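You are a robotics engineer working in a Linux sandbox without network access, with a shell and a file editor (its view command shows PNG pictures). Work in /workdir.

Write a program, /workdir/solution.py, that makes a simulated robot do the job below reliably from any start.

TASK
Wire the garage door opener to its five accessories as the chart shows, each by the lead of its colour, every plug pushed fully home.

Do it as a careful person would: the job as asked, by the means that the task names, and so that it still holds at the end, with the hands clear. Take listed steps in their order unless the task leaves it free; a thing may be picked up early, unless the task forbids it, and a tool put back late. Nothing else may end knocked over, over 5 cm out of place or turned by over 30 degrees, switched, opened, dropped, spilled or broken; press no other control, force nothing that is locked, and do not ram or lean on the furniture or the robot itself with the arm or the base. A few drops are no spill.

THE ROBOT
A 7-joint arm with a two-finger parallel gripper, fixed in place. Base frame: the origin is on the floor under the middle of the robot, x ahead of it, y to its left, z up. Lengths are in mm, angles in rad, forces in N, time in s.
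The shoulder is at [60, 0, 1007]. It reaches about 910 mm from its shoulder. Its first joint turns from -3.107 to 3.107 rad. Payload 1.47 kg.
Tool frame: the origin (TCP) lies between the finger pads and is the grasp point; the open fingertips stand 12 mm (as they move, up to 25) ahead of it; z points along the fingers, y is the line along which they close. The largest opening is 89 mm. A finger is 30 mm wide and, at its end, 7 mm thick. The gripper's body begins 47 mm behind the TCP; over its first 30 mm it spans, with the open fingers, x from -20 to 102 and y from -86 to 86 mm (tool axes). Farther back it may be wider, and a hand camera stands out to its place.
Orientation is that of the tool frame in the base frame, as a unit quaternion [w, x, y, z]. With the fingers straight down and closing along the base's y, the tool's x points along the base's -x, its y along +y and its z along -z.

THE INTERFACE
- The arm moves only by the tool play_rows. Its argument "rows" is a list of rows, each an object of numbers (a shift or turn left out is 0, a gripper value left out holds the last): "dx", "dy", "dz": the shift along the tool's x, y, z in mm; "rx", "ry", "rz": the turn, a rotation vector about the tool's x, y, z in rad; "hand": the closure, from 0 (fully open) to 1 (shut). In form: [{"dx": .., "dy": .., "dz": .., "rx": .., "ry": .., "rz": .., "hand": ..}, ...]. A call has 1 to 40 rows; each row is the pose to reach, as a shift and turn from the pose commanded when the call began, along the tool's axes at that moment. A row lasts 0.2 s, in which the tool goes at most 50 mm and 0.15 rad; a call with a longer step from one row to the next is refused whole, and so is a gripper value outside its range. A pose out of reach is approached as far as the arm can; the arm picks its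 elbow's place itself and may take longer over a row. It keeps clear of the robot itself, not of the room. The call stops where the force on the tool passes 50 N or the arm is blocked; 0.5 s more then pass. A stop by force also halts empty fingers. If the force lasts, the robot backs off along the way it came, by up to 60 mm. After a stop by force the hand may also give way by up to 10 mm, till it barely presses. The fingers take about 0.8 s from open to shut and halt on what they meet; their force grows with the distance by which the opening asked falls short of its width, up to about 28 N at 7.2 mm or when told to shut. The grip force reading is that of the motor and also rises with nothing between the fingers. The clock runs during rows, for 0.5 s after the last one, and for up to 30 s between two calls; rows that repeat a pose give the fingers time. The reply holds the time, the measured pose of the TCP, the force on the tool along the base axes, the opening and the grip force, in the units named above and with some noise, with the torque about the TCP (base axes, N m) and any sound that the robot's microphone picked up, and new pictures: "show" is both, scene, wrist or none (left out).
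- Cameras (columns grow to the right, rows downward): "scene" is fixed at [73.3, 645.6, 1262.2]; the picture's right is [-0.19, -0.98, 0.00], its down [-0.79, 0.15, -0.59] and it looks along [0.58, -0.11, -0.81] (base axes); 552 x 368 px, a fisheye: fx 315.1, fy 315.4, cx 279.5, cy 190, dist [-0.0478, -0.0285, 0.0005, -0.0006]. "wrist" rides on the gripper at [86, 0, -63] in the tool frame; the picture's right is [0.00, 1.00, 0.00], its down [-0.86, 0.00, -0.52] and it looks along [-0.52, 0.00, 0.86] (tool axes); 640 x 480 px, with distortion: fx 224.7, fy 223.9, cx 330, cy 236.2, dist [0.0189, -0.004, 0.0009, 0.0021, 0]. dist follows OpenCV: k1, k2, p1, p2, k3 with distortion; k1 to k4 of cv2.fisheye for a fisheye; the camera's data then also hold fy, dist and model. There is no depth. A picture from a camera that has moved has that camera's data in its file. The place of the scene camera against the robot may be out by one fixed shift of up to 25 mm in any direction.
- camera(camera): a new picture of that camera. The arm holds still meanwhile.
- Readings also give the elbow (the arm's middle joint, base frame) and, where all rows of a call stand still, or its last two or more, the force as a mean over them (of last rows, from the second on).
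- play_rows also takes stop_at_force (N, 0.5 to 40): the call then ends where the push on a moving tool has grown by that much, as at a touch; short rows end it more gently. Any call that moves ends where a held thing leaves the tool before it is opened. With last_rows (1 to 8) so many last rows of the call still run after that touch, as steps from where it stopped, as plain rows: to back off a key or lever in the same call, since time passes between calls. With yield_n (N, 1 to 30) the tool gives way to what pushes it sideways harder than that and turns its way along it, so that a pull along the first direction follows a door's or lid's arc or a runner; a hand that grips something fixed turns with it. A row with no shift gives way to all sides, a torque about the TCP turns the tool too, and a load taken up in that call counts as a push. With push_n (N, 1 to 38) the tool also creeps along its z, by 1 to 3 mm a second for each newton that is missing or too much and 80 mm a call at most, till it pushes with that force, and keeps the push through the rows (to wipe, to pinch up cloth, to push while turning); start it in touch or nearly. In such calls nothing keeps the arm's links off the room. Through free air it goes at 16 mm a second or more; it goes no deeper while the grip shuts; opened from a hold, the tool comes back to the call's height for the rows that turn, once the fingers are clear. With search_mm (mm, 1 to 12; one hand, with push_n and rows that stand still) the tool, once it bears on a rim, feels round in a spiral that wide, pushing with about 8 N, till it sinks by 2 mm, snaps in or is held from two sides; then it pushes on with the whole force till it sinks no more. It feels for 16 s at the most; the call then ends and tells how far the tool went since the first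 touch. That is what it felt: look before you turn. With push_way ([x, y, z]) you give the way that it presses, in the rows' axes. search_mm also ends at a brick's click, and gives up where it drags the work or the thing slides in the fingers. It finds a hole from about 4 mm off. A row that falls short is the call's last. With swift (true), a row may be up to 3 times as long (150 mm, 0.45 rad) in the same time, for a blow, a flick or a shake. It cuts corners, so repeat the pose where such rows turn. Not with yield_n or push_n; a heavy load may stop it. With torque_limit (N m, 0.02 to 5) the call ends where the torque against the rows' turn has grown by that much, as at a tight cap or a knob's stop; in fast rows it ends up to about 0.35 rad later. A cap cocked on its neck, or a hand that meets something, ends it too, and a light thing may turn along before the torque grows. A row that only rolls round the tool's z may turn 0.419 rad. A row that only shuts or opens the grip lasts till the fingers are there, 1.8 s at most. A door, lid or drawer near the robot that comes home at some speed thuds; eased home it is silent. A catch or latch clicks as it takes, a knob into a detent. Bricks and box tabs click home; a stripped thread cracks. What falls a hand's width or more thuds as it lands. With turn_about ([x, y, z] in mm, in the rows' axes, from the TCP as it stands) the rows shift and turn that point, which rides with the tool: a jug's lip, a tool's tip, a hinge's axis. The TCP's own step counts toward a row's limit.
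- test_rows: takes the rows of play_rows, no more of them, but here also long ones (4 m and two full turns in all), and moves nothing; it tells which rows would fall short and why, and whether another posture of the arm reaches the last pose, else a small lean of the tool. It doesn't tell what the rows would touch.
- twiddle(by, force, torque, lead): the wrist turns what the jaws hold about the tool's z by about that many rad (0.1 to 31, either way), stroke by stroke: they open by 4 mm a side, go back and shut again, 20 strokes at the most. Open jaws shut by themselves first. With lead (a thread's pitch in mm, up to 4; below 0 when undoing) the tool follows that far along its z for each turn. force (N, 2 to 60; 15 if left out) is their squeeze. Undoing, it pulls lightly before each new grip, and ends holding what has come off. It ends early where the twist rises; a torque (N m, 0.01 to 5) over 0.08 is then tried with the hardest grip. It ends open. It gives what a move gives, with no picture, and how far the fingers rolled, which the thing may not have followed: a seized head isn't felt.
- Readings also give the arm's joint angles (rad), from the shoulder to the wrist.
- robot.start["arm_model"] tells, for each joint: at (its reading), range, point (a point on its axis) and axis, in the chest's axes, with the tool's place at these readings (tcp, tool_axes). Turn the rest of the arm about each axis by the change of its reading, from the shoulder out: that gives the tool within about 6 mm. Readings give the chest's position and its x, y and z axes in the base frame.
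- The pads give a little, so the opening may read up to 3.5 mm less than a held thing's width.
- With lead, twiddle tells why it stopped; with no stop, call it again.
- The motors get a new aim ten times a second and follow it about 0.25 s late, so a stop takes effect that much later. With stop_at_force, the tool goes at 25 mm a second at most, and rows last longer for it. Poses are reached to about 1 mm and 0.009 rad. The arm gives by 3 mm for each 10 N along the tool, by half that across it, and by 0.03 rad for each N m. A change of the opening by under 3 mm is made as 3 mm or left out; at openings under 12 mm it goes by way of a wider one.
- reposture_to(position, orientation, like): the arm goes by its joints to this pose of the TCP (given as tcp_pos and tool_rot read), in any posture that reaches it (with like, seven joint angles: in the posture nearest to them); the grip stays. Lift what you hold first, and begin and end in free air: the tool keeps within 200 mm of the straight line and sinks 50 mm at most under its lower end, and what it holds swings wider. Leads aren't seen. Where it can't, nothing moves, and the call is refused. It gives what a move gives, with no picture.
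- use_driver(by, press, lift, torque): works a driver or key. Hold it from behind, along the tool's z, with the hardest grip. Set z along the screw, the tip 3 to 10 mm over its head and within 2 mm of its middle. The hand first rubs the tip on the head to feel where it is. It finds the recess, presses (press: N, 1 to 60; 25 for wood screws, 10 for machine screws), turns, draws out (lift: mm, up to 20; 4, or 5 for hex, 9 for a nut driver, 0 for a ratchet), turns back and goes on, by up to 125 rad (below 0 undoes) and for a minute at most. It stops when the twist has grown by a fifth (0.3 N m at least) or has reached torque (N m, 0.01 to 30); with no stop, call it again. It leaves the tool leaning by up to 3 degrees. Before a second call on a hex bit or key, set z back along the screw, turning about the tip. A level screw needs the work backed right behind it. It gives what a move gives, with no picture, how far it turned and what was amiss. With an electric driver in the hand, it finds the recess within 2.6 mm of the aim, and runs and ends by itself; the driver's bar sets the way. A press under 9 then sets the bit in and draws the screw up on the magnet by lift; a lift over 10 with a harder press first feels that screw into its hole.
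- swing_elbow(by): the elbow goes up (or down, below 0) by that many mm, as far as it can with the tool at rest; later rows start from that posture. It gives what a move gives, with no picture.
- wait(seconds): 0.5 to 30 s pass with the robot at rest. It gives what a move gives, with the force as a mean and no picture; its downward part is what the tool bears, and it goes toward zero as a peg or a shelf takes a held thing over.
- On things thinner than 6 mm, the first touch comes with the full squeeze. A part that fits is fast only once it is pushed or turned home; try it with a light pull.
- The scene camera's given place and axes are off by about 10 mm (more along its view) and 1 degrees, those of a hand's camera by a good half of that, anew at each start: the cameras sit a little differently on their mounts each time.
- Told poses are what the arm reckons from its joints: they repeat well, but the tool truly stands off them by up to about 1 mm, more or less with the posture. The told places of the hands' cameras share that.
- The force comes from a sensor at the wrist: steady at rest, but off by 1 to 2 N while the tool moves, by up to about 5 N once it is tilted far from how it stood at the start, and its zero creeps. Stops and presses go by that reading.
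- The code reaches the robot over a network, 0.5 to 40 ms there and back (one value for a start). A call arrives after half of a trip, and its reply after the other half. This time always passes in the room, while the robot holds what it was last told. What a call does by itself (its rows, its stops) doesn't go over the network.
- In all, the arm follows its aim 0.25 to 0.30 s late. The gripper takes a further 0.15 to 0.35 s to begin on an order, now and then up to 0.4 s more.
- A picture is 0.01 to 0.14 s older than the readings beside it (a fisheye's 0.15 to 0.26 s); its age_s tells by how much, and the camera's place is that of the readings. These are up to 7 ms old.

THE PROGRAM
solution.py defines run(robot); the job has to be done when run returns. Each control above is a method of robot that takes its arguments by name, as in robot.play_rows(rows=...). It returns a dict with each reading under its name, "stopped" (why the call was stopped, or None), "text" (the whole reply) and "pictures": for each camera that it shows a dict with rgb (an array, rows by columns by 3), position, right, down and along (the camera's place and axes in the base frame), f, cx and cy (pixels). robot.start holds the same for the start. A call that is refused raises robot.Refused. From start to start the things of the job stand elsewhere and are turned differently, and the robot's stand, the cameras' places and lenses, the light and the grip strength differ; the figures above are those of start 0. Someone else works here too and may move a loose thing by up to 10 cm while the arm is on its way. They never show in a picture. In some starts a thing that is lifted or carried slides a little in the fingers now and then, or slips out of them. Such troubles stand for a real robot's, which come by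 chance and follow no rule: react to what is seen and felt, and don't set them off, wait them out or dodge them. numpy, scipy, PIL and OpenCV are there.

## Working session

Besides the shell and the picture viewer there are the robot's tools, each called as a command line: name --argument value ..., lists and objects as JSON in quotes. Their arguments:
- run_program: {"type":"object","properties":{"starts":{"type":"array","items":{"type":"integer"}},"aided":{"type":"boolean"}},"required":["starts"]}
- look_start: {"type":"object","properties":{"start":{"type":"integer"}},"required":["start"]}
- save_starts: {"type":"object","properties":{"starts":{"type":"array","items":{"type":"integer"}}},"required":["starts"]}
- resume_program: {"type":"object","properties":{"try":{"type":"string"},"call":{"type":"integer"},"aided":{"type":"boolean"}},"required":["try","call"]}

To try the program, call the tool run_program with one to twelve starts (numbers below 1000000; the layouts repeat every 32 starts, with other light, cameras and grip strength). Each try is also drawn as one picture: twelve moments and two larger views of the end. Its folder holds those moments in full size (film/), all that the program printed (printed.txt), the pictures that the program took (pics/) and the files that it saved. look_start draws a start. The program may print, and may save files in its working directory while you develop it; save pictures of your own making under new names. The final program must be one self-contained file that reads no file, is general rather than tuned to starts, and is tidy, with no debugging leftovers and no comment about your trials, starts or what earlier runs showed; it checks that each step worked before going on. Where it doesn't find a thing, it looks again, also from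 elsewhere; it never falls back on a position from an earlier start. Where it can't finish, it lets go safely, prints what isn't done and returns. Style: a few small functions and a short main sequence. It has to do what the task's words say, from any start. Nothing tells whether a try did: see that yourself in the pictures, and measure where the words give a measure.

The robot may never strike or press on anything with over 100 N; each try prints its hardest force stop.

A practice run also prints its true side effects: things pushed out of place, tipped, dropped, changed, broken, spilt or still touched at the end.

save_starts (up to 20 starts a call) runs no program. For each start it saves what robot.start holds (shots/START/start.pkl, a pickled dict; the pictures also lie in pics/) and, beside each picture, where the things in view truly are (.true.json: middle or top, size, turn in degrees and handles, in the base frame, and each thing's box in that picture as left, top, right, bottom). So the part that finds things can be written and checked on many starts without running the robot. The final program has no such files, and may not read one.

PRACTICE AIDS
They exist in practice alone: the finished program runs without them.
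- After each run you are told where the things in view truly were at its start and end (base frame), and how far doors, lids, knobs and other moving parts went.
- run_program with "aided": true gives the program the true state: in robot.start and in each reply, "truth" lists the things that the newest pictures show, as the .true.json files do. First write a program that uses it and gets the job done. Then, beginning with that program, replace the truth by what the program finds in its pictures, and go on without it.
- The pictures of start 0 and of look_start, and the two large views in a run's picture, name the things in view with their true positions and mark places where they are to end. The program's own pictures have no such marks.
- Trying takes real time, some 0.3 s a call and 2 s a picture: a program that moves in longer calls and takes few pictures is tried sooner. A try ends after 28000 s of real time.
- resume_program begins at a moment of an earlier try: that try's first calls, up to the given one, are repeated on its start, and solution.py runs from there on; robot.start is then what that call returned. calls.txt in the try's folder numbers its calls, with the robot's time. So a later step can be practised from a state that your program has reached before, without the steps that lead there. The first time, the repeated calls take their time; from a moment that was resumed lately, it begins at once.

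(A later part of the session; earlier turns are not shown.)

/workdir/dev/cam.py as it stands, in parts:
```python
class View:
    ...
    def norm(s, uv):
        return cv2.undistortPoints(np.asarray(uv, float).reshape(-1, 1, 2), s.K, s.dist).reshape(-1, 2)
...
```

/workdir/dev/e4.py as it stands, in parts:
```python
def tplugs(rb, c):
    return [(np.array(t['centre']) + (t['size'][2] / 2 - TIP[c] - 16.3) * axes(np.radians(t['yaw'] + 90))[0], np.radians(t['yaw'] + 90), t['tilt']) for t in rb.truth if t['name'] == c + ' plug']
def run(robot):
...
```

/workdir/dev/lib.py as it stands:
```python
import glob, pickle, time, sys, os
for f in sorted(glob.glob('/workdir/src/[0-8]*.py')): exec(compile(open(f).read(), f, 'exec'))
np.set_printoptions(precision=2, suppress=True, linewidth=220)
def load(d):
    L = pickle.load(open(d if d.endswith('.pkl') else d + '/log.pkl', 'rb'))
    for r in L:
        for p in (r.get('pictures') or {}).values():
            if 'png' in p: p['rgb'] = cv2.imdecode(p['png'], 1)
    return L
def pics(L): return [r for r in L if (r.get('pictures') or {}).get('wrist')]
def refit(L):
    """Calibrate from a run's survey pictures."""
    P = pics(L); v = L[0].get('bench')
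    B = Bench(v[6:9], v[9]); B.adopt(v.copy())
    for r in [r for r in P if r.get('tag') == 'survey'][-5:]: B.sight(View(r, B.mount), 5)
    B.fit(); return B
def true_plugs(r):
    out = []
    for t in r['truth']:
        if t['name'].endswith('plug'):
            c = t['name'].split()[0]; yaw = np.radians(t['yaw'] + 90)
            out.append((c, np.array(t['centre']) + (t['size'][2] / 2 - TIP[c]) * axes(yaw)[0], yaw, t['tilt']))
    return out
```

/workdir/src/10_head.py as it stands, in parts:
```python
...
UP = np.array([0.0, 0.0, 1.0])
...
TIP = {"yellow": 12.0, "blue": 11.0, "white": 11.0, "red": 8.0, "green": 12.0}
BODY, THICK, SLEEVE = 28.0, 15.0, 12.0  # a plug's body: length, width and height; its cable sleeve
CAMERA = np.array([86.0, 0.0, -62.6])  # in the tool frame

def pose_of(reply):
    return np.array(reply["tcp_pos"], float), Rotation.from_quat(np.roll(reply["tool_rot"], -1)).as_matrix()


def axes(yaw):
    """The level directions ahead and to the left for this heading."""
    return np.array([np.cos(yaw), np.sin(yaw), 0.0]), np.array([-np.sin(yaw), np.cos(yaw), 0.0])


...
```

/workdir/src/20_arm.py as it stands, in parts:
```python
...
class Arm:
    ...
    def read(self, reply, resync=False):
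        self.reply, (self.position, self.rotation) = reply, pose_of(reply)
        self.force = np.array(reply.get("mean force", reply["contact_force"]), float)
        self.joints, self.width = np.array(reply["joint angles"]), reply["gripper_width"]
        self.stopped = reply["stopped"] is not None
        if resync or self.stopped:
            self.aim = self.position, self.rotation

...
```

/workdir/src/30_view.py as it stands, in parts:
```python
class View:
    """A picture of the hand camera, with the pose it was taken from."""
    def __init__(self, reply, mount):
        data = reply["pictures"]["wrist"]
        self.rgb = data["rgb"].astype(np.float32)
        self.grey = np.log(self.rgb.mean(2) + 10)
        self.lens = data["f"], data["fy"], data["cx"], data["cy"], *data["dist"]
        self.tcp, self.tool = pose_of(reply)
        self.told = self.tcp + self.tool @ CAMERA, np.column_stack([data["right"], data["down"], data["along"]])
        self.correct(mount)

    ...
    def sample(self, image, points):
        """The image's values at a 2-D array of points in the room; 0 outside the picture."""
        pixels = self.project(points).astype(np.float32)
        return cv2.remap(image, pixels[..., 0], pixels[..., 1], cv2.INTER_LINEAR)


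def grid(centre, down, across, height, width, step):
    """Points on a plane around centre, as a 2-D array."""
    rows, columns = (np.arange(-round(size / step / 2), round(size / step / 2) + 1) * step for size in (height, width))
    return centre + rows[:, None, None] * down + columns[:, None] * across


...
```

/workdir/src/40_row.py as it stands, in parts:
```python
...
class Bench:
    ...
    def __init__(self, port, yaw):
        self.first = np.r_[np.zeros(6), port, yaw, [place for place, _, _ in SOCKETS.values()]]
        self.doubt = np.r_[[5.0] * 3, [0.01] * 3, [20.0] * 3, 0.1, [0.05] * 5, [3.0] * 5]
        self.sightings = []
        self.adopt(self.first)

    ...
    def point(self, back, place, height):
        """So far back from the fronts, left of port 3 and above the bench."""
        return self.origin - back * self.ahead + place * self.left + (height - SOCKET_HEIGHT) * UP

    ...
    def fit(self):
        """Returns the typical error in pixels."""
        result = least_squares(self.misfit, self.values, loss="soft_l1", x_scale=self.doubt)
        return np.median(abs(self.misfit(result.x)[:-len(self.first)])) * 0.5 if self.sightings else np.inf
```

run_program --starts '[33,34,36,37,38,39,40,41]' --aided true

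```text
start 33: the program ran to its end; ended at 96 s after 68 calls; force stops 0; side effects: none; picture: runs/007_start33/film.png
truly, at the start (base frame, mm): yellow lead middle [-1.0, 563.0, 743.0]; yellow plug middle [97.0, 605.0, 747.0], turned -53.0 degrees; yellow plug middle [66.0, 647.0, 747.0], turned -53.0 degrees; blue lead middle [226.0, 324.0, 743.0]; blue plug middle [296.0, 406.0, 748.0], turned -54.0 degrees; blue plug middle [326.0, 363.0, 747.0], turned -55.0 degrees; white lead middle [200.0, 360.0, 744.0]; white plug middle [258.0, 452.0, 747.0], turned -17.0 degrees; white plug middle [208.0, 467.0, 747.0], turned -17.0 degrees; red lead middle [386.0, 185.0, 744.0]; red plug middle [395.0, 290.0, 747.0], turned -18.0 degrees; red plug middle [445.0, 274.0, 747.0], turned -18.0 degrees; green lead middle [434.0, 146.0, 744.0]; green plug middle [498.0, 234.0, 748.0], turned -48.0 degrees; green plug middle [529.0, 193.0, 747.0], turned -50.0 degrees
truly, at the end (base frame, mm): yellow lead middle [-1.0, 563.0, 743.0]; yellow plug middle [97.0, 605.0, 747.0], turned -53.0 degrees; yellow plug middle [66.0, 647.0, 747.0], turned -53.0 degrees; blue lead middle [226.0, 324.0, 743.0]; blue plug middle [296.0, 406.0, 748.0], turned -54.0 degrees; blue plug middle [326.0, 363.0, 747.0], turned -55.0 degrees; white lead middle [200.0, 360.0, 744.0]; white plug middle [258.0, 452.0, 747.0], turned -17.0 degrees; white plug middle [208.0, 467.0, 747.0], turned -17.0 degrees; red lead middle [386.0, 185.0, 744.0]; red plug middle [395.0, 290.0, 747.0], turned -18.0 degrees; red plug middle [445.0, 274.0, 747.0], turned -18.0 degrees; green lead middle [434.0, 146.0, 744.0]; green plug middle [498.0, 234.0, 748.0], turned -48.0 degrees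; green plug middle [529.0, 193.0, 747.0], turned -50.0 degrees; wiring chart middle [340.0, 992.0, 873.0], turned -39.0 degrees

start 34: the program ran to its end; ended at 86 s after 57 calls; force stops 0; side effects: none; picture: runs/007_start34/film.png
truly, at the start (base frame, mm): yellow lead middle [-63.0, 597.0, 743.0]; yellow plug middle [37.0, 647.0, 747.0], turned -54.0 degrees; yellow plug middle [0.0, 681.0, 747.0], turned -47.0 degrees; blue lead middle [259.0, 398.0, 743.0]; blue plug middle [253.0, 506.0, 747.0], turned -11.0 degrees; blue plug middle [304.0, 496.0, 747.0], turned -10.0 degrees; white lead middle [56.0, 528.0, 743.0]; white plug middle [152.0, 570.0, 747.0], turned -54.0 degrees; white plug middle [125.0, 612.0, 747.0], turned -48.0 degrees; red lead middle [313.0, 368.0, 745.0]; red plug middle [385.0, 444.0, 748.0], turned -56.0 degrees; red plug middle [415.0, 401.0, 747.0], turned -57.0 degrees; green lead middle [486.0, 150.0, 743.0]; green plug middle [503.0, 256.0, 747.0], turned -23.0 degrees; green plug middle [551.0, 236.0, 747.0], turned -23.0 degrees
truly, at the end (base frame, mm): yellow lead middle [-63.0, 597.0, 743.0]; yellow plug middle [37.0, 647.0, 747.0], turned -54.0 degrees; yellow plug middle [0.0, 681.0, 747.0], turned -47.0 degrees; blue lead middle [259.0, 398.0, 743.0]; blue plug middle [253.0, 506.0, 747.0], turned -11.0 degrees; blue plug middle [304.0, 496.0, 747.0], turned -10.0 degrees; white lead middle [56.0, 528.0, 743.0]; white plug middle [152.0, 570.0, 747.0], turned -54.0 degrees; white plug middle [125.0, 612.0, 747.0], turned -48.0 degrees; red lead middle [313.0, 368.0, 745.0]; red plug middle [385.0, 444.0, 748.0], turned -56.0 degrees; red plug middle [415.0, 401.0, 747.0],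 turned -57.0 degrees; green lead middle [486.0, 150.0, 743.0]; green plug middle [503.0, 256.0, 747.0], turned -23.0 degrees; green plug middle [551.0, 236.0, 747.0], turned -23.0 degrees

start 36: the program ran to its end; ended at 88 s after 59 calls; force stops 0; side effects: none; picture: runs/007_start36/film.png
truly, at the start (base frame, mm): yellow lead middle [29.0, 643.0, 743.0]; yellow plug middle [132.0, 671.0, 747.0], turned -61.0 degrees; yellow plug middle [107.0, 716.0, 747.0], turned -61.0 degrees; blue lead middle [176.0, 380.0, 743.0]; blue plug middle [221.0, 477.0, 747.0], turned -38.0 degrees; blue plug middle [262.0, 445.0, 747.0], turned -38.0 degrees; white lead middle [142.0, 506.0, 743.0]; white plug middle [215.0, 584.0, 747.0], turned -29.0 degrees; white plug middle [170.0, 609.0, 747.0], turned -29.0 degrees; red lead middle [297.0, 384.0, 743.0]; red plug middle [377.0, 453.0, 747.0], turned -63.0 degrees; red plug middle [400.0, 406.0, 747.0], turned -64.0 degrees; green lead middle [381.0, 260.0, 743.0]; green plug middle [449.0, 343.0, 747.0], turned -53.0 degrees; green plug middle [480.0, 302.0, 747.0], turned -53.0 degrees
truly, at the end (base frame, mm): yellow lead middle [29.0, 643.0, 743.0]; yellow plug middle [132.0, 671.0, 747.0], turned -61.0 degrees; yellow plug middle [107.0, 716.0, 747.0], turned -61.0 degrees; blue lead middle [176.0, 380.0, 743.0]; blue plug middle [221.0, 477.0, 747.0], turned -38.0 degrees; blue plug middle [262.0, 445.0, 747.0], turned -38.0 degrees; white lead middle [142.0, 506.0, 743.0]; white plug middle [215.0, 584.0, 747.0], turned -29.0 degrees; white plug middle [170.0, 609.0, 747.0], turned -29.0 degrees; red lead middle [297.0, 384.0, 743.0]; red plug middle [377.0, 453.0, 747.0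], turned -63.0 degrees; red plug middle [400.0, 406.0, 747.0], turned -64.0 degrees; green lead middle [381.0, 260.0, 743.0]; green plug middle [449.0, 343.0, 747.0], turned -53.0 degrees; green plug middle [480.0, 302.0, 747.0], turned -53.0 degrees

start 37: the program ran to its end; ended at 75 s after 55 calls; force stops 0; side effects: none; picture: runs/007_start37/film.png
truly, at the start (base frame, mm): yellow lead middle [433.0, 566.0, 743.0]; yellow plug middle [508.0, 488.0, 747.0], turned -123.0 degrees; yellow plug middle [536.0, 532.0, 747.0], turned -123.0 degrees; blue lead middle [429.0, 195.0, 744.0]; blue plug middle [519.0, 253.0, 747.0], turned -72.0 degrees; blue plug middle [535.0, 204.0, 747.0], turned -72.0 degrees; white lead middle [416.0, 330.0, 743.0]; white plug middle [520.0, 305.0, 747.0], turned -89.0 degrees; white plug middle [519.0, 357.0, 747.0], turned -89.0 degrees; red lead middle [402.0, 154.0, 743.0]; red plug middle [512.0, 152.0, 748.0], turned -97.0 degrees; red plug middle [491.0, 108.0, 747.0], turned -103.0 degrees; green lead middle [430.0, 43.0, 743.0]; green plug middle [534.0, 15.0, 747.0], turned -119.0 degrees; green plug middle [508.0, -31.0, 747.0], turned -119.0 degrees
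truly, at the end (base frame, mm): yellow lead middle [433.0, 566.0, 743.0]; yellow plug middle [508.0, 488.0, 747.0], turned -123.0 degrees; yellow plug middle [536.0, 532.0, 747.0], turned -123.0 degrees; blue lead middle [429.0, 195.0, 744.0]; blue plug middle [519.0, 253.0, 747.0], turned -72.0 degrees; blue plug middle [535.0, 204.0, 747.0], turned -72.0 degrees; white lead middle [416.0, 330.0, 743.0]; white plug middle [520.0, 305.0, 747.0], turned -89.0 degrees; white plug middle [519.0, 357.0, 747.0], turned -89.0 degrees; red lead middle [402.0, 154.0, 743.0]; red plug middle [512.0, 152.0, 748.0], turned -97.0 degrees; red plug middle [491.0, 108.0, 747.0], turned -103.0 degrees; green lead middle [430.0, 43.0, 743.0]; green plug middle [534.0, 15.0, 747.0], turned -119.0 degrees; green plug middle [508.0, -31.0, 747.0], turned -119.0 degrees

start 38: the program ran to its end; ended at 97 s after 57 calls; force stops 0; side effects: none; picture: runs/007_start38/film.png
truly, at the start (base frame, mm): yellow lead middle [80.0, 639.0, 743.0]; yellow plug middle [185.0, 663.0, 747.0], turned -63.0 degrees; yellow plug middle [161.0, 709.0, 747.0], turned -63.0 degrees; blue lead middle [224.0, 461.0, 744.0]; blue plug middle [278.0, 549.0, 747.0], turned -49.0 degrees; blue plug middle [320.0, 516.0, 747.0], turned -45.0 degrees; white lead middle [189.0, 563.0, 743.0]; white plug middle [281.0, 611.0, 747.0], turned -48.0 degrees; white plug middle [250.0, 657.0, 747.0], turned -46.0 degrees; red lead middle [411.0, 289.0, 743.0]; red plug middle [473.0, 375.0, 747.0], turned -50.0 degrees; red plug middle [506.0, 335.0, 747.0], turned -50.0 degrees; green lead middle [531.0, 204.0, 743.0]; green plug middle [587.0, 296.0, 747.0], turned -45.0 degrees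; green plug middle [624.0, 259.0, 747.0], turned -45.0 degrees
truly, at the end (base frame, mm): yellow lead middle [80.0, 639.0, 743.0]; yellow plug middle [185.0, 663.0, 747.0], turned -63.0 degrees; yellow plug middle [161.0, 709.0, 747.0], turned -63.0 degrees; blue lead middle [224.0, 461.0, 744.0]; blue plug middle [278.0, 549.0, 747.0], turned -49.0 degrees; blue plug middle [320.0, 516.0, 747.0], turned -45.0 degrees; white lead middle [189.0, 563.0, 743.0]; white plug middle [281.0, 611.0, 747.0], turned -48.0 degrees; white plug middle [250.0, 657.0, 747.0], turned -46.0 degrees; red lead middle [411.0, 289.0, 743.0]; red plug middle [473.0, 375.0, 747.0], turned -50.0 degrees; red plug middle [506.0, 335.0, 747.0], turned -50.0 degrees; green lead middle [531.0, 204.0, 743.0]; green plug middle [587.0, 296.0, 747.0], turned -45.0 degrees; green plug middle [624.0, 259.0, 747.0], turned -45.0 degrees

start 39: the program ran to its end; ended at 90 s after 65 calls; force stops 0; side effects: none; picture: runs/007_start39/film.png
truly, at the start (base frame, mm): yellow lead middle [333.0, 505.0, 743.0]; yellow plug middle [416.0, 436.0, 747.0], turned -116.0 degrees; yellow plug middle [438.0, 483.0, 747.0], turned -116.0 degrees; blue lead middle [399.0, 119.0, 743.0]; blue plug middle [503.0, 145.0, 747.0], turned -90.0 degrees; blue plug middle [503.0, 93.0, 747.0], turned -90.0 degrees; white lead middle [401.0, 336.0, 743.0]; white plug middle [485.0, 269.0, 747.0], turned -115.0 degrees; white plug middle [506.0, 316.0, 747.0], turned -115.0 degrees; red lead middle [373.0, -10.0, 743.0]; red plug middle [478.0, -7.0, 747.0], turned -103.0 degrees; red plug middle [467.0, -58.0, 747.0], turned -103.0 degrees; green lead middle [354.0, -193.0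, 743.0]; green plug middle [444.0, -133.0, 747.0], turned -70.0 degrees; green plug middle [461.0, -182.0, 747.0], turned -70.0 degrees
truly, at the end (base frame, mm): yellow lead middle [333.0, 505.0, 743.0]; yellow plug middle [416.0, 436.0, 747.0], turned -116.0 degrees; yellow plug middle [438.0, 483.0, 747.0], turned -116.0 degrees; blue lead middle [399.0, 119.0, 743.0]; blue plug middle [503.0, 145.0, 747.0], turned -90.0 degrees; blue plug middle [503.0, 93.0, 747.0], turned -90.0 degrees; white lead middle [401.0, 336.0, 743.0]; white plug middle [485.0, 269.0, 747.0], turned -115.0 degrees; white plug middle [506.0, 316.0, 747.0], turned -115.0 degrees; red lead middle [373.0, -10.0, 743.0]; red plug middle [478.0, -7.0, 747.0], turned -103.0 degrees; red plug middle [467.0, -58.0, 747.0], turned -103.0 degrees; green lead middle [354.0, -193.0, 743.0]; green plug middle [444.0, -133.0, 747.0], turned -70.0 degrees; green plug middle [461.0, -182.0, 747.0], turned -70.0 degrees; wiring chart middle [844.0, 554.0, 873.0], turned -74.0 degrees

start 40: the program ran to its end; ended at 83 s after 55 calls; force stops 0; side effects: none; picture: runs/007_start40/film.png
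truly, at the start (base frame, mm): yellow lead middle [370.0, 461.0, 742.0]; yellow plug middle [478.0, 466.0, 747.0], turned -73.0 degrees; yellow plug middle [463.0, 516.0, 747.0], turned -73.0 degrees; blue lead middle [401.0, 241.0, 743.0]; blue plug middle [505.0, 216.0, 747.0], turned -118.0 degrees; blue plug middle [481.0, 170.0, 747.0], turned -118.0 degrees; white lead middle [482.0, 351.0, 743.0]; white plug middle [569.0, 290.0, 747.0], turned -111.0 degrees; white plug middle [588.0, 338.0, 747.0], turned -111.0 degrees; red lead middle [482.0, 216.0, 750.0]; red plug middle [583.0, 176.0, 747.0], turned -125.0 degrees; red plug middle [553.0, 134.0, 747.0], turned -125.0 degrees; green lead middle [428.0, -47.0, 743.0]; green plug middle [535.0, -53.0, 747.0], turned -107.0 degrees; green plug middle [520.0, -102.0, 747.0], turned -107.0 degrees
truly, at the end (base frame, mm): yellow lead middle [370.0, 461.0, 742.0]; yellow plug middle [478.0, 466.0, 747.0], turned -73.0 degrees; yellow plug middle [463.0, 516.0, 747.0], turned -73.0 degrees; blue lead middle [401.0, 241.0, 743.0]; white lead middle [482.0, 351.0, 743.0]; white plug middle [569.0, 290.0, 747.0], turned -111.0 degrees; white plug middle [588.0, 338.0, 747.0], turned -111.0 degrees; red lead middle [482.0, 216.0, 750.0]; green lead middle [428.0, -47.0, 743.0]

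start 41: the program ran to its end; ended at 95 s after 63 calls; force stops 0; side effects: none; picture: runs/007_start41/film.png
truly, at the start (base frame, mm): yellow lead middle [-85.0, 469.0, 739.0]; yellow plug middle [20.0, 492.0, 747.0], turned -64.0 degrees; yellow plug middle [-3.0, 538.0, 747.0], turned -64.0 degrees; blue lead middle [175.0, 428.0, 743.0]; blue plug middle [271.0, 477.0, 747.0], turned -77.0 degrees; blue plug middle [282.0, 426.0, 747.0], turned -77.0 degrees; white lead middle [34.0, 550.0, 745.0]; white plug middle [147.0, 542.0, 747.0], turned -78.0 degrees; white plug middle [136.0, 593.0, 747.0], turned -78.0 degrees; red lead middle [290.0, 231.0, 743.0]; red plug middle [380.0, 287.0, 747.0], turned -73.0 degrees; red plug middle [395.0, 237.0, 747.0], turned -73.0 degrees; green lead middle [353.0, 122.0, 743.0]; green plug middle [442.0, 183.0, 747.0], turned -69.0 degrees; green plug middle [460.0, 134.0, 747.0], turned -69.0 degrees
truly, at the end (base frame, mm): yellow lead middle [-85.0, 469.0, 739.0]; yellow plug middle [20.0, 492.0, 747.0], turned -64.0 degrees; yellow plug middle [-3.0, 538.0, 747.0], turned -64.0 degrees; blue lead middle [175.0, 428.0, 743.0]; blue plug middle [271.0, 477.0, 747.0], turned -77.0 degrees; blue plug middle [282.0, 426.0, 747.0], turned -77.0 degrees; white lead middle [34.0, 550.0, 745.0]; white plug middle [147.0, 542.0, 747.0], turned -78.0 degrees; white plug middle [136.0, 593.0, 747.0], turned -78.0 degrees; red lead middle [290.0, 231.0, 743.0]; red plug middle [380.0, 287.0, 747.0], turned -73.0 degrees; red plug middle [395.0, 237.0, 747.0], turned -73.0 degrees; green lead middle [353.0, 122.0, 743.0]; green plug middle [442.0, 183.0, 747.0], turned -69.0 degrees; green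 plug middle [460.0, 134.0, 747.0], turned -69.0 degrees
```

```bash
cd /workdir; for d in runs/007*; do echo $d; grep -h "bench\|False\|REFUSED\|note" $d/dbg.txt | cut -c1-200; done
cat > dev/t.py <<'E'
exec(open('/workdir/dev/lib.py').read())
ims=[]
for d in sorted(glob.glob('runs/007*')):
    P=pics(load(d))
    a=[r for r in P if r.get('tag')=='over blue'][0]; b=[r for r in P if r.get('tag')=='close white'][0]
    for r in (a,b): ims.append(cv2.resize(r['pictures']['wrist']['rgb'][::-1,::-1,::-1],None,fx=.75,fy=.75,interpolation=cv2.INTER_AREA))
cv2.imwrite('view/a.png',np.vstack([np.hstack(ims[i:i+4]) for i in range(0,16,4)]))
E
python3 dev/t.py
```

```text
runs/007_start33
bench [1.84 0.97 0.89] [-3.36 -2.89 -7.88] [341.09 484.1  790.36] 45.07 [ 300.1   200.04 -190.08 -287.17 -378.23] 0.05 24
REFUSED reposture_to it found no way there; nothing moved
REFUSED reposture_to it found no way there; nothing moved
REFUSED reposture_to it found no way there; nothing moved
  close False [ 2.27  0.22 -1.21  1.98  0.38  1.1   1.25]
runs/007_start34
bench [-1.76 -1.92  2.29] [-2.98  5.55 -1.46] [341.5  554.16 789.41] 45.04 [ 300.17  199.94 -190.01 -286.98 -378.17] 0.05 26
runs/007_start36
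bench [ -7.1   -4.09 -10.43] [ 4.86 -4.83 -1.37] [342.39 554.17 788.84] 44.92 [ 300.24  200.   -190.02 -287.21 -378.17] 0.06 24
runs/007_start37
bench [ 5.94  1.12 14.49] [-8.2   1.9   1.29] [583.03 250.54 789.58] -0.13 [ 300.56  199.98 -189.53 -286.06 -376.22] 0.08 25
runs/007_start38
bench [ 0.09 -2.09  0.32] [ -2.39   0.29 -16.8 ] [412.62 555.53 786.9 ] 45.22 [ 300.02  200.18 -190.24 -287.69 -379.44] 0.06 24
runs/007_start39
bench [ 2.79  0.93 -6.42] [-2.14 10.49 -0.54] [583.1  149.87 789.73] -0.02 [ 299.84  199.92 -189.96 -286.85 -378.22] 0.11 25
runs/007_start40
bench [ 0.4  -4.28  7.45] [-12.11   1.79  -7.42] [634.07 200.36 791.41] -0.03 [ 300.22  200.23 -190.09 -287.12 -378.05] 0.10 27
runs/007_start41
bench [4.54 1.14 5.58] [-11.89   8.74  -4.6 ] [341.36 482.34 790.12] 44.87 [ 299.79  199.71 -189.61 -286.25 -376.7 ] 0.06 24
```

View /workdir/view/a.png

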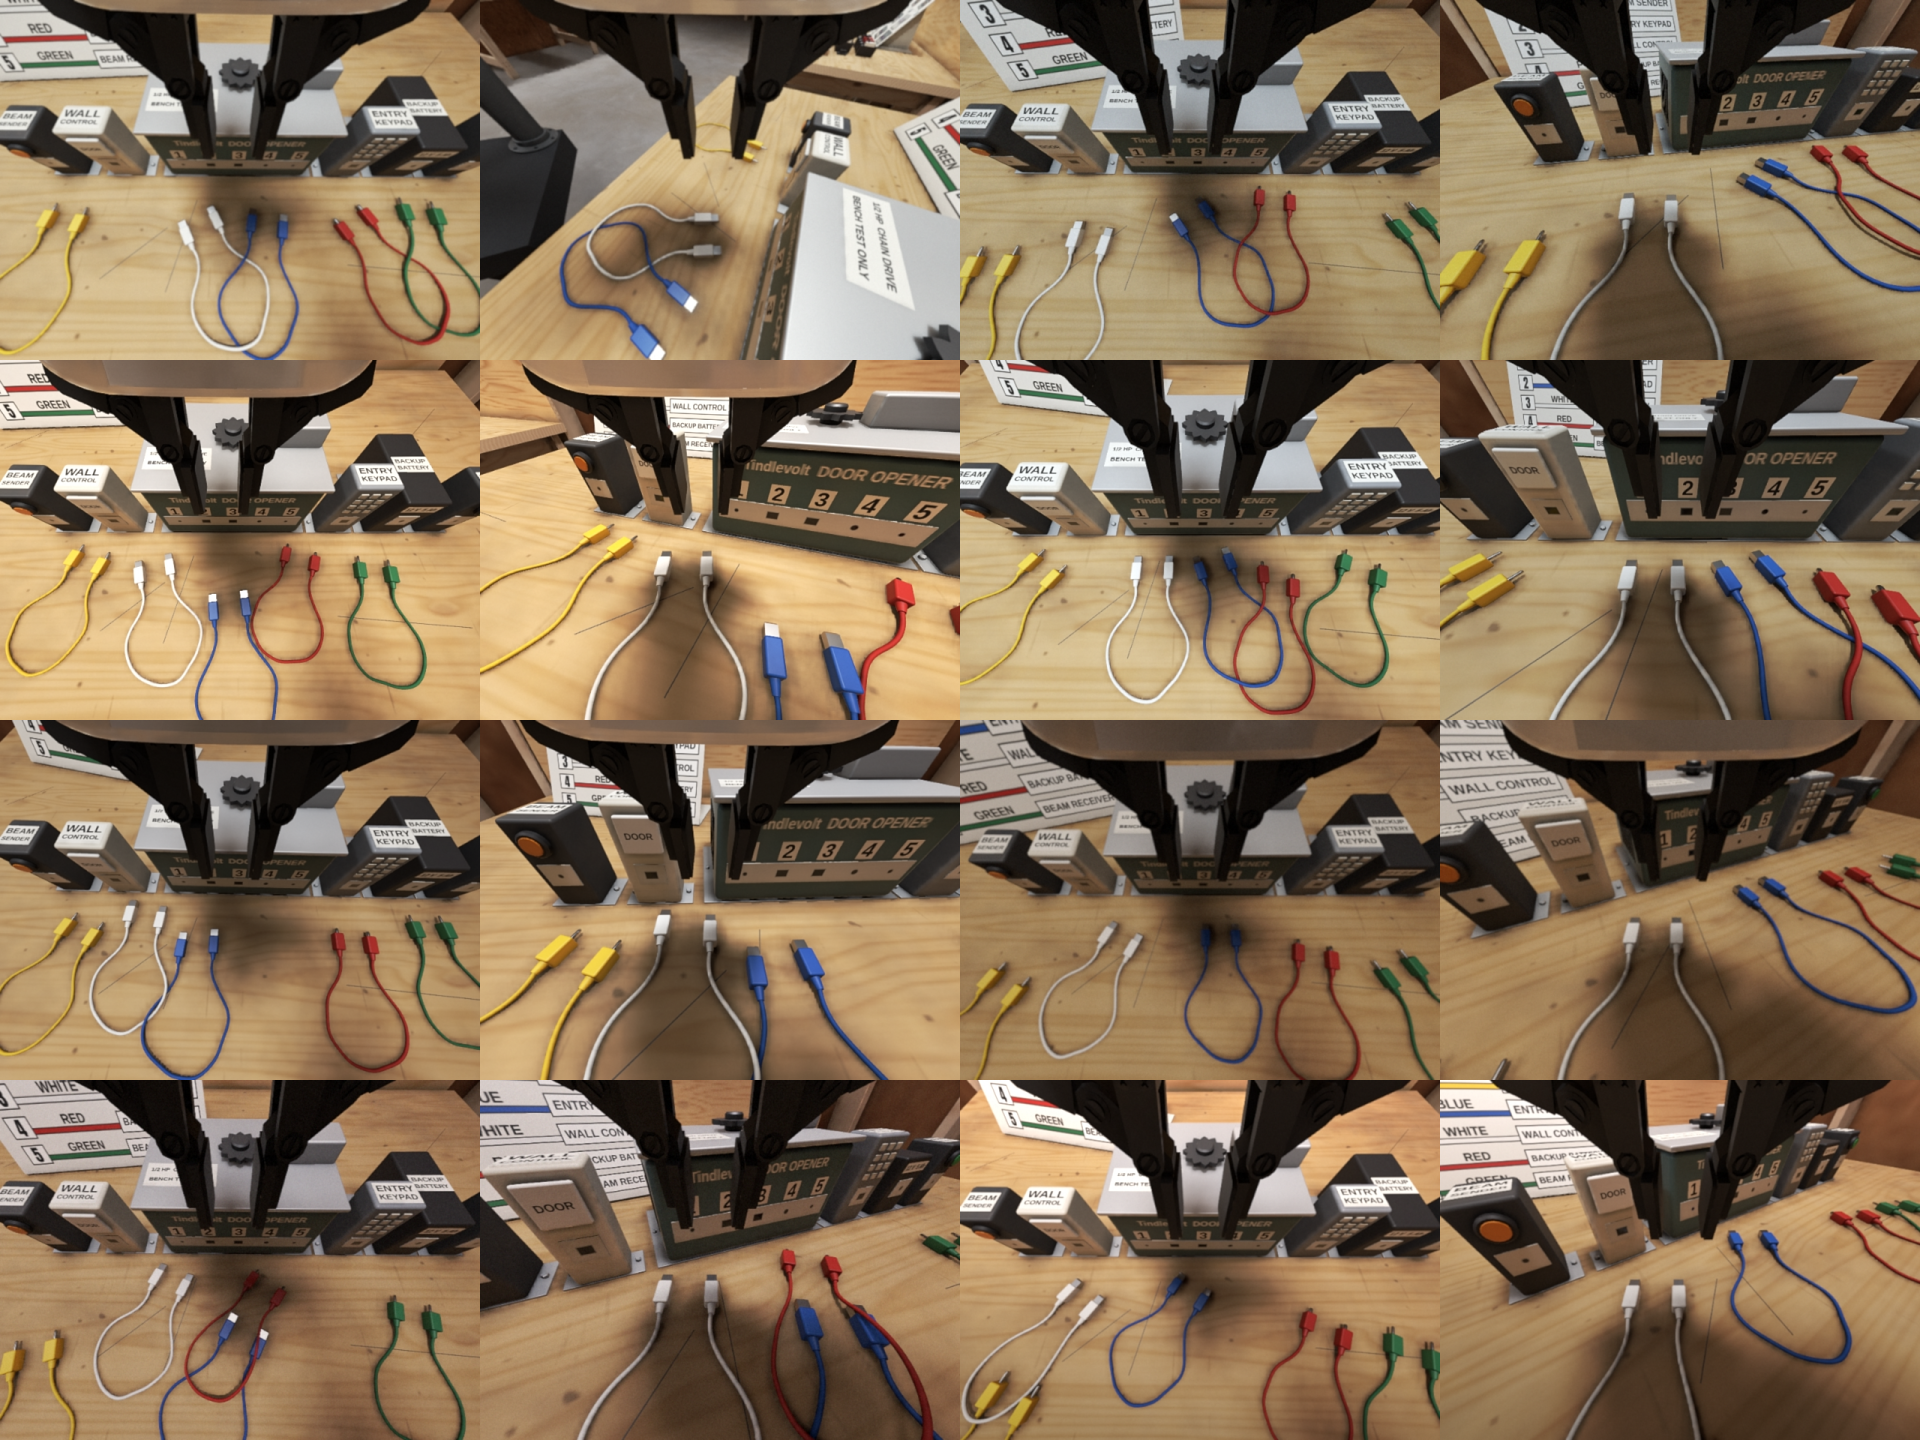

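```bash
cd /workdir; python3 - <<'E'
s=open('src/30_view.py').read()
s=s.replace('''        self.told = self.tcp + self.tool @ CAMERA, np''','''        self.told = self.tcp + self.tool @ mount[:3], np''')
open('/tmp/x.py','w').write(s)
E
cat > dev/t.py <<'E'
exec(open('/workdir/dev/lib.py').read())
np.set_printoptions(precision=4)
for d in sorted(glob.glob('runs/007*')):
    L=load(d); P=pics(L)
    A=[];b=[]
    for r in P:
        p,R=pose_of(r); w=r['pictures']['wrist']; A.append(np.c_[R,np.eye(3)]); b.append(np.array(w['position'])-p)
    x=np.linalg.lstsq(np.vstack(A),np.concatenate(b),rcond=None)[0]
    C=[pose_of(r)[1].T@np.column_stack([r['pictures']['wrist'][k] for k in('right','down','along')]) for r in P]
    print(d[-2:],x.round(2),'res',np.std(np.vstack(A)@x-np.concatenate(b)).round(2),np.std(C,0).max().round(4),L[0]['bench'][:3].round(1),w['f'],w['right'],np.mean(C,0)[:,2])
E
python3 dev/t.py; python3 -c "import matplotlib; print(matplotlib.__version__)"; python3 -c "import sklearn; print(sklearn.__version__)"
```

```text
33 [ 86.15  -0.04 -63.17  -0.55  -0.92  -0.58] res 0.14 0.001 [1.8 1.  0.9] 224.7 [-0.6061  0.7954 -0.0038] [-0.5177 -0.0009  0.8556]
34 [ 86.39   0.   -63.09   1.4    0.2   -0.56] res 0.16 0.0009 [-1.8 -1.9  2.3] 224.7 [-0.6805  0.7328 -0.0012] [-0.5166 -0.0002  0.8562]
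36 [ 86.25  -0.12 -63.11   0.66  -0.53  -0.53] res 0.16 0.0009 [ -7.1  -4.1 -10.4] 224.7 [-0.4839  0.8752  0.0035] [-0.517   0.0006  0.856 ]
37 [ 86.23  -0.02 -62.99   1.2   -0.25  -0.47] res 0.16 0.0007 [ 5.9  1.1 14.5] 224.7 [0.5458 0.8379 0.0028] [-0.5175  0.0002  0.8557]
38 [ 85.98   0.19 -63.31   0.03  -1.36  -0.85] res 0.17 0.0009 [ 0.1 -2.1  0.3] 224.7 [-0.4526  0.8917 -0.0016] [-0.5173 -0.001   0.8558]
39 [ 86.31   0.05 -63.08   1.36   0.16  -0.54] res 0.17 0.0009 [ 2.8  0.9 -6.4] 224.7 [ 0.4361  0.8999 -0.0036] [-0.5158 -0.0001  0.8567]
40 [ 86.06  -0.24 -63.05   0.42  -0.58  -0.53] res 0.14 0.001 [ 0.4 -4.3  7.5] 224.7 [-0.2875  0.9578  0.0004] [-0.5187 -0.0007  0.855 ]
41 [ 86.09  -0.08 -63.26  -0.86   0.72  -0.59] res 0.17 0.0009 [4.5 1.1 5.6] 224.7 [-0.4375  0.8992  0.0018] [-0.5166  0.0001  0.8562]Traceback (most recent call last):
  File "<string>", line 1, in <module>
    import matplotlib; print(matplotlib.__version__)
    ^^^^^^^^^^^^^^^^^
ModuleNotFoundError: No module named 'matplotlib'
Traceback (most recent call last):
  File "<string>", line 1, in <module>
    import sklearn; print(sklearn.__version__)
    ^^^^^^^^^^^^^^
ModuleNotFoundError: No module named 'sklearn'
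```

```bash
cd /workdir; sed -i 's/CAMERA = np.array(\[86.0, 0.0, -62.6\])/CAMERA = np.array([86.0, 0.0, -63.0])/' src/10_head.py
python3 - <<'E'
s=open('/workdir/src/40_row.py').read()
s=s.replace("self.doubt = np.r_[[5.0] * 3, [0.01] * 3, [20.0] * 3, 0.1, [0.05] * 5, [3.0] * 5]","self.doubt = np.r_[5, 5, 10, [0.01] * 3, [20] * 3, 0.1, [0.05] * 5, [0.5] * 5]")
open('/workdir/src/40_row.py','w').write(s)
s=open('/workdir/dev/lib.py').read()
s=s.replace("    B.fit(); return B","    B.first[8] = 789.6; B.doubt[8] = 0.1; B.fit(); return B")
s=s.replace("(t['size'][2] / 2 - TIP[c]) * axes","(t['size'][2] / 2 - TIP[c] - 16.3) * axes")
open('/workdir/dev/lib.py','w').write(s)
E
cat > dev/t.py <<'E'
exec(open('/workdir/dev/lib.py').read())
col=dict(yellow=(0,200,255),blue=(255,80,0),white=(255,255,255),red=(0,0,255),green=(0,200,0),wood=(60,110,150))
img=np.zeros((900,1800,3),np.uint8)
def chroma(rgb): l=np.log(rgb+4); return np.stack([l[...,0]-l[...,1],l[...,2]-l[...,1],l[...,1]],-1)
rng=np.random.default_rng(0)
for d in sorted(glob.glob('runs/007*')):
    L=load(d); B=refit(L); print(d[-2:],B.mount[:3],B.origin,B.values[15:],round(B.fit(),2),end=' ')
    W=[]
    for r in pics(L):
        if r.get('tag','survey')=='survey' or not r.get('tag'): continue
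        v=View(r,B.mount); c=chroma(cv2.GaussianBlur(v.rgb,(0,0),0.7))
        pts=grid(B.point(130,(v.position-B.origin)@B.left,0),B.ahead,B.left,220,400,4)
        s=v.sample(c,pts).reshape(-1,3); s=s[s[:,2]>0]; w=np.median(s,0); W.append(w)
        def plot(x,k):
            for a,b,l in x-w:
                cv2.circle(img,(int(400+a*220),int(450-b*220)),1,col[k],-1); cv2.circle(img,(int(1500+l*220),int(450-b*220)),1,col[k],-1)
        plot(s[rng.integers(len(s),size=60)],'wood')
        for k,m,yaw,t in true_plugs(r):
            if np.linalg.norm(m-v.position)>(380 if 'over' in r['tag'] else 240): continue
            x=v.sample(c,grid(m+0*UP,*axes(yaw),18,9,9)).reshape(-1,3); plot(x[x[:,2]>0],k)
    print(np.mean(W,0),np.std(W,0))
for i in range(-4,5):
    cv2.line(img,(0,450+i*110),(1800,450+i*110),(70,70,70)); cv2.line(img,(400+i*110,0),(400+i*110,900),(70,70,70)); cv2.line(img,(1500+i*110,0),(1500+i*110,900),(70,70,70))
cv2.imwrite('view/a.png',img)
E
python3 dev/t.py
```

```text
33 [1.77 0.1  1.65] [341.07 484.04 789.6 ] [ 300.02  200.02 -190.03 -287.06 -378.05] 0.06 [ 0.16 -0.32  5.06] [0.02 0.02 0.07]
34 [-1.77 -1.97  2.53] [341.5  554.12 789.6 ] [ 300.09  199.95 -190.01 -286.99 -378.05] 0.06 [ 0.13 -0.3   4.96] [0.02 0.01 0.07]
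36 [ -7.15  -3.68 -10.54] [342.42 554.04 789.6 ] [ 300.11  199.98 -190.01 -287.07 -378.03] 0.07 [ 0.21 -0.37  5.16] [0.02 0.01 0.07]
37 [ 6.12  1.03 14.88] [583.21 250.77 789.6 ] [ 300.15  199.95 -189.78 -286.64 -377.63] 0.14 [ 0.16 -0.31  4.97] [0.02 0.01 0.07]
38 [-0.11 -0.1  -0.93] [412.82 555.01 789.6 ] [ 300.01  200.08 -190.1  -287.18 -378.28] 0.1 [ 0.22 -0.34  4.93] [0.01 0.01 0.09]
39 [ 2.84  0.66 -6.01] [583.13 149.9  789.6 ] [ 299.96  199.96 -189.97 -286.92 -378.07] 0.12 [ 0.25 -0.38  4.79] [0.02 0.01 0.09]
40 [ 0.36 -6.04  8.82] [634.   200.48 789.6 ] [ 300.19  200.15 -190.04 -287.05 -378.03] 0.1 [ 0.25 -0.32  4.83] [0.02 0.01 0.13]
41 [4.75 0.63 6.27] [341.32 482.71 789.6 ] [ 299.95  199.82 -189.79 -286.76 -377.72] 0.11 [ 0.24 -0.36  4.85] [0.02 0.01 0.11]
```

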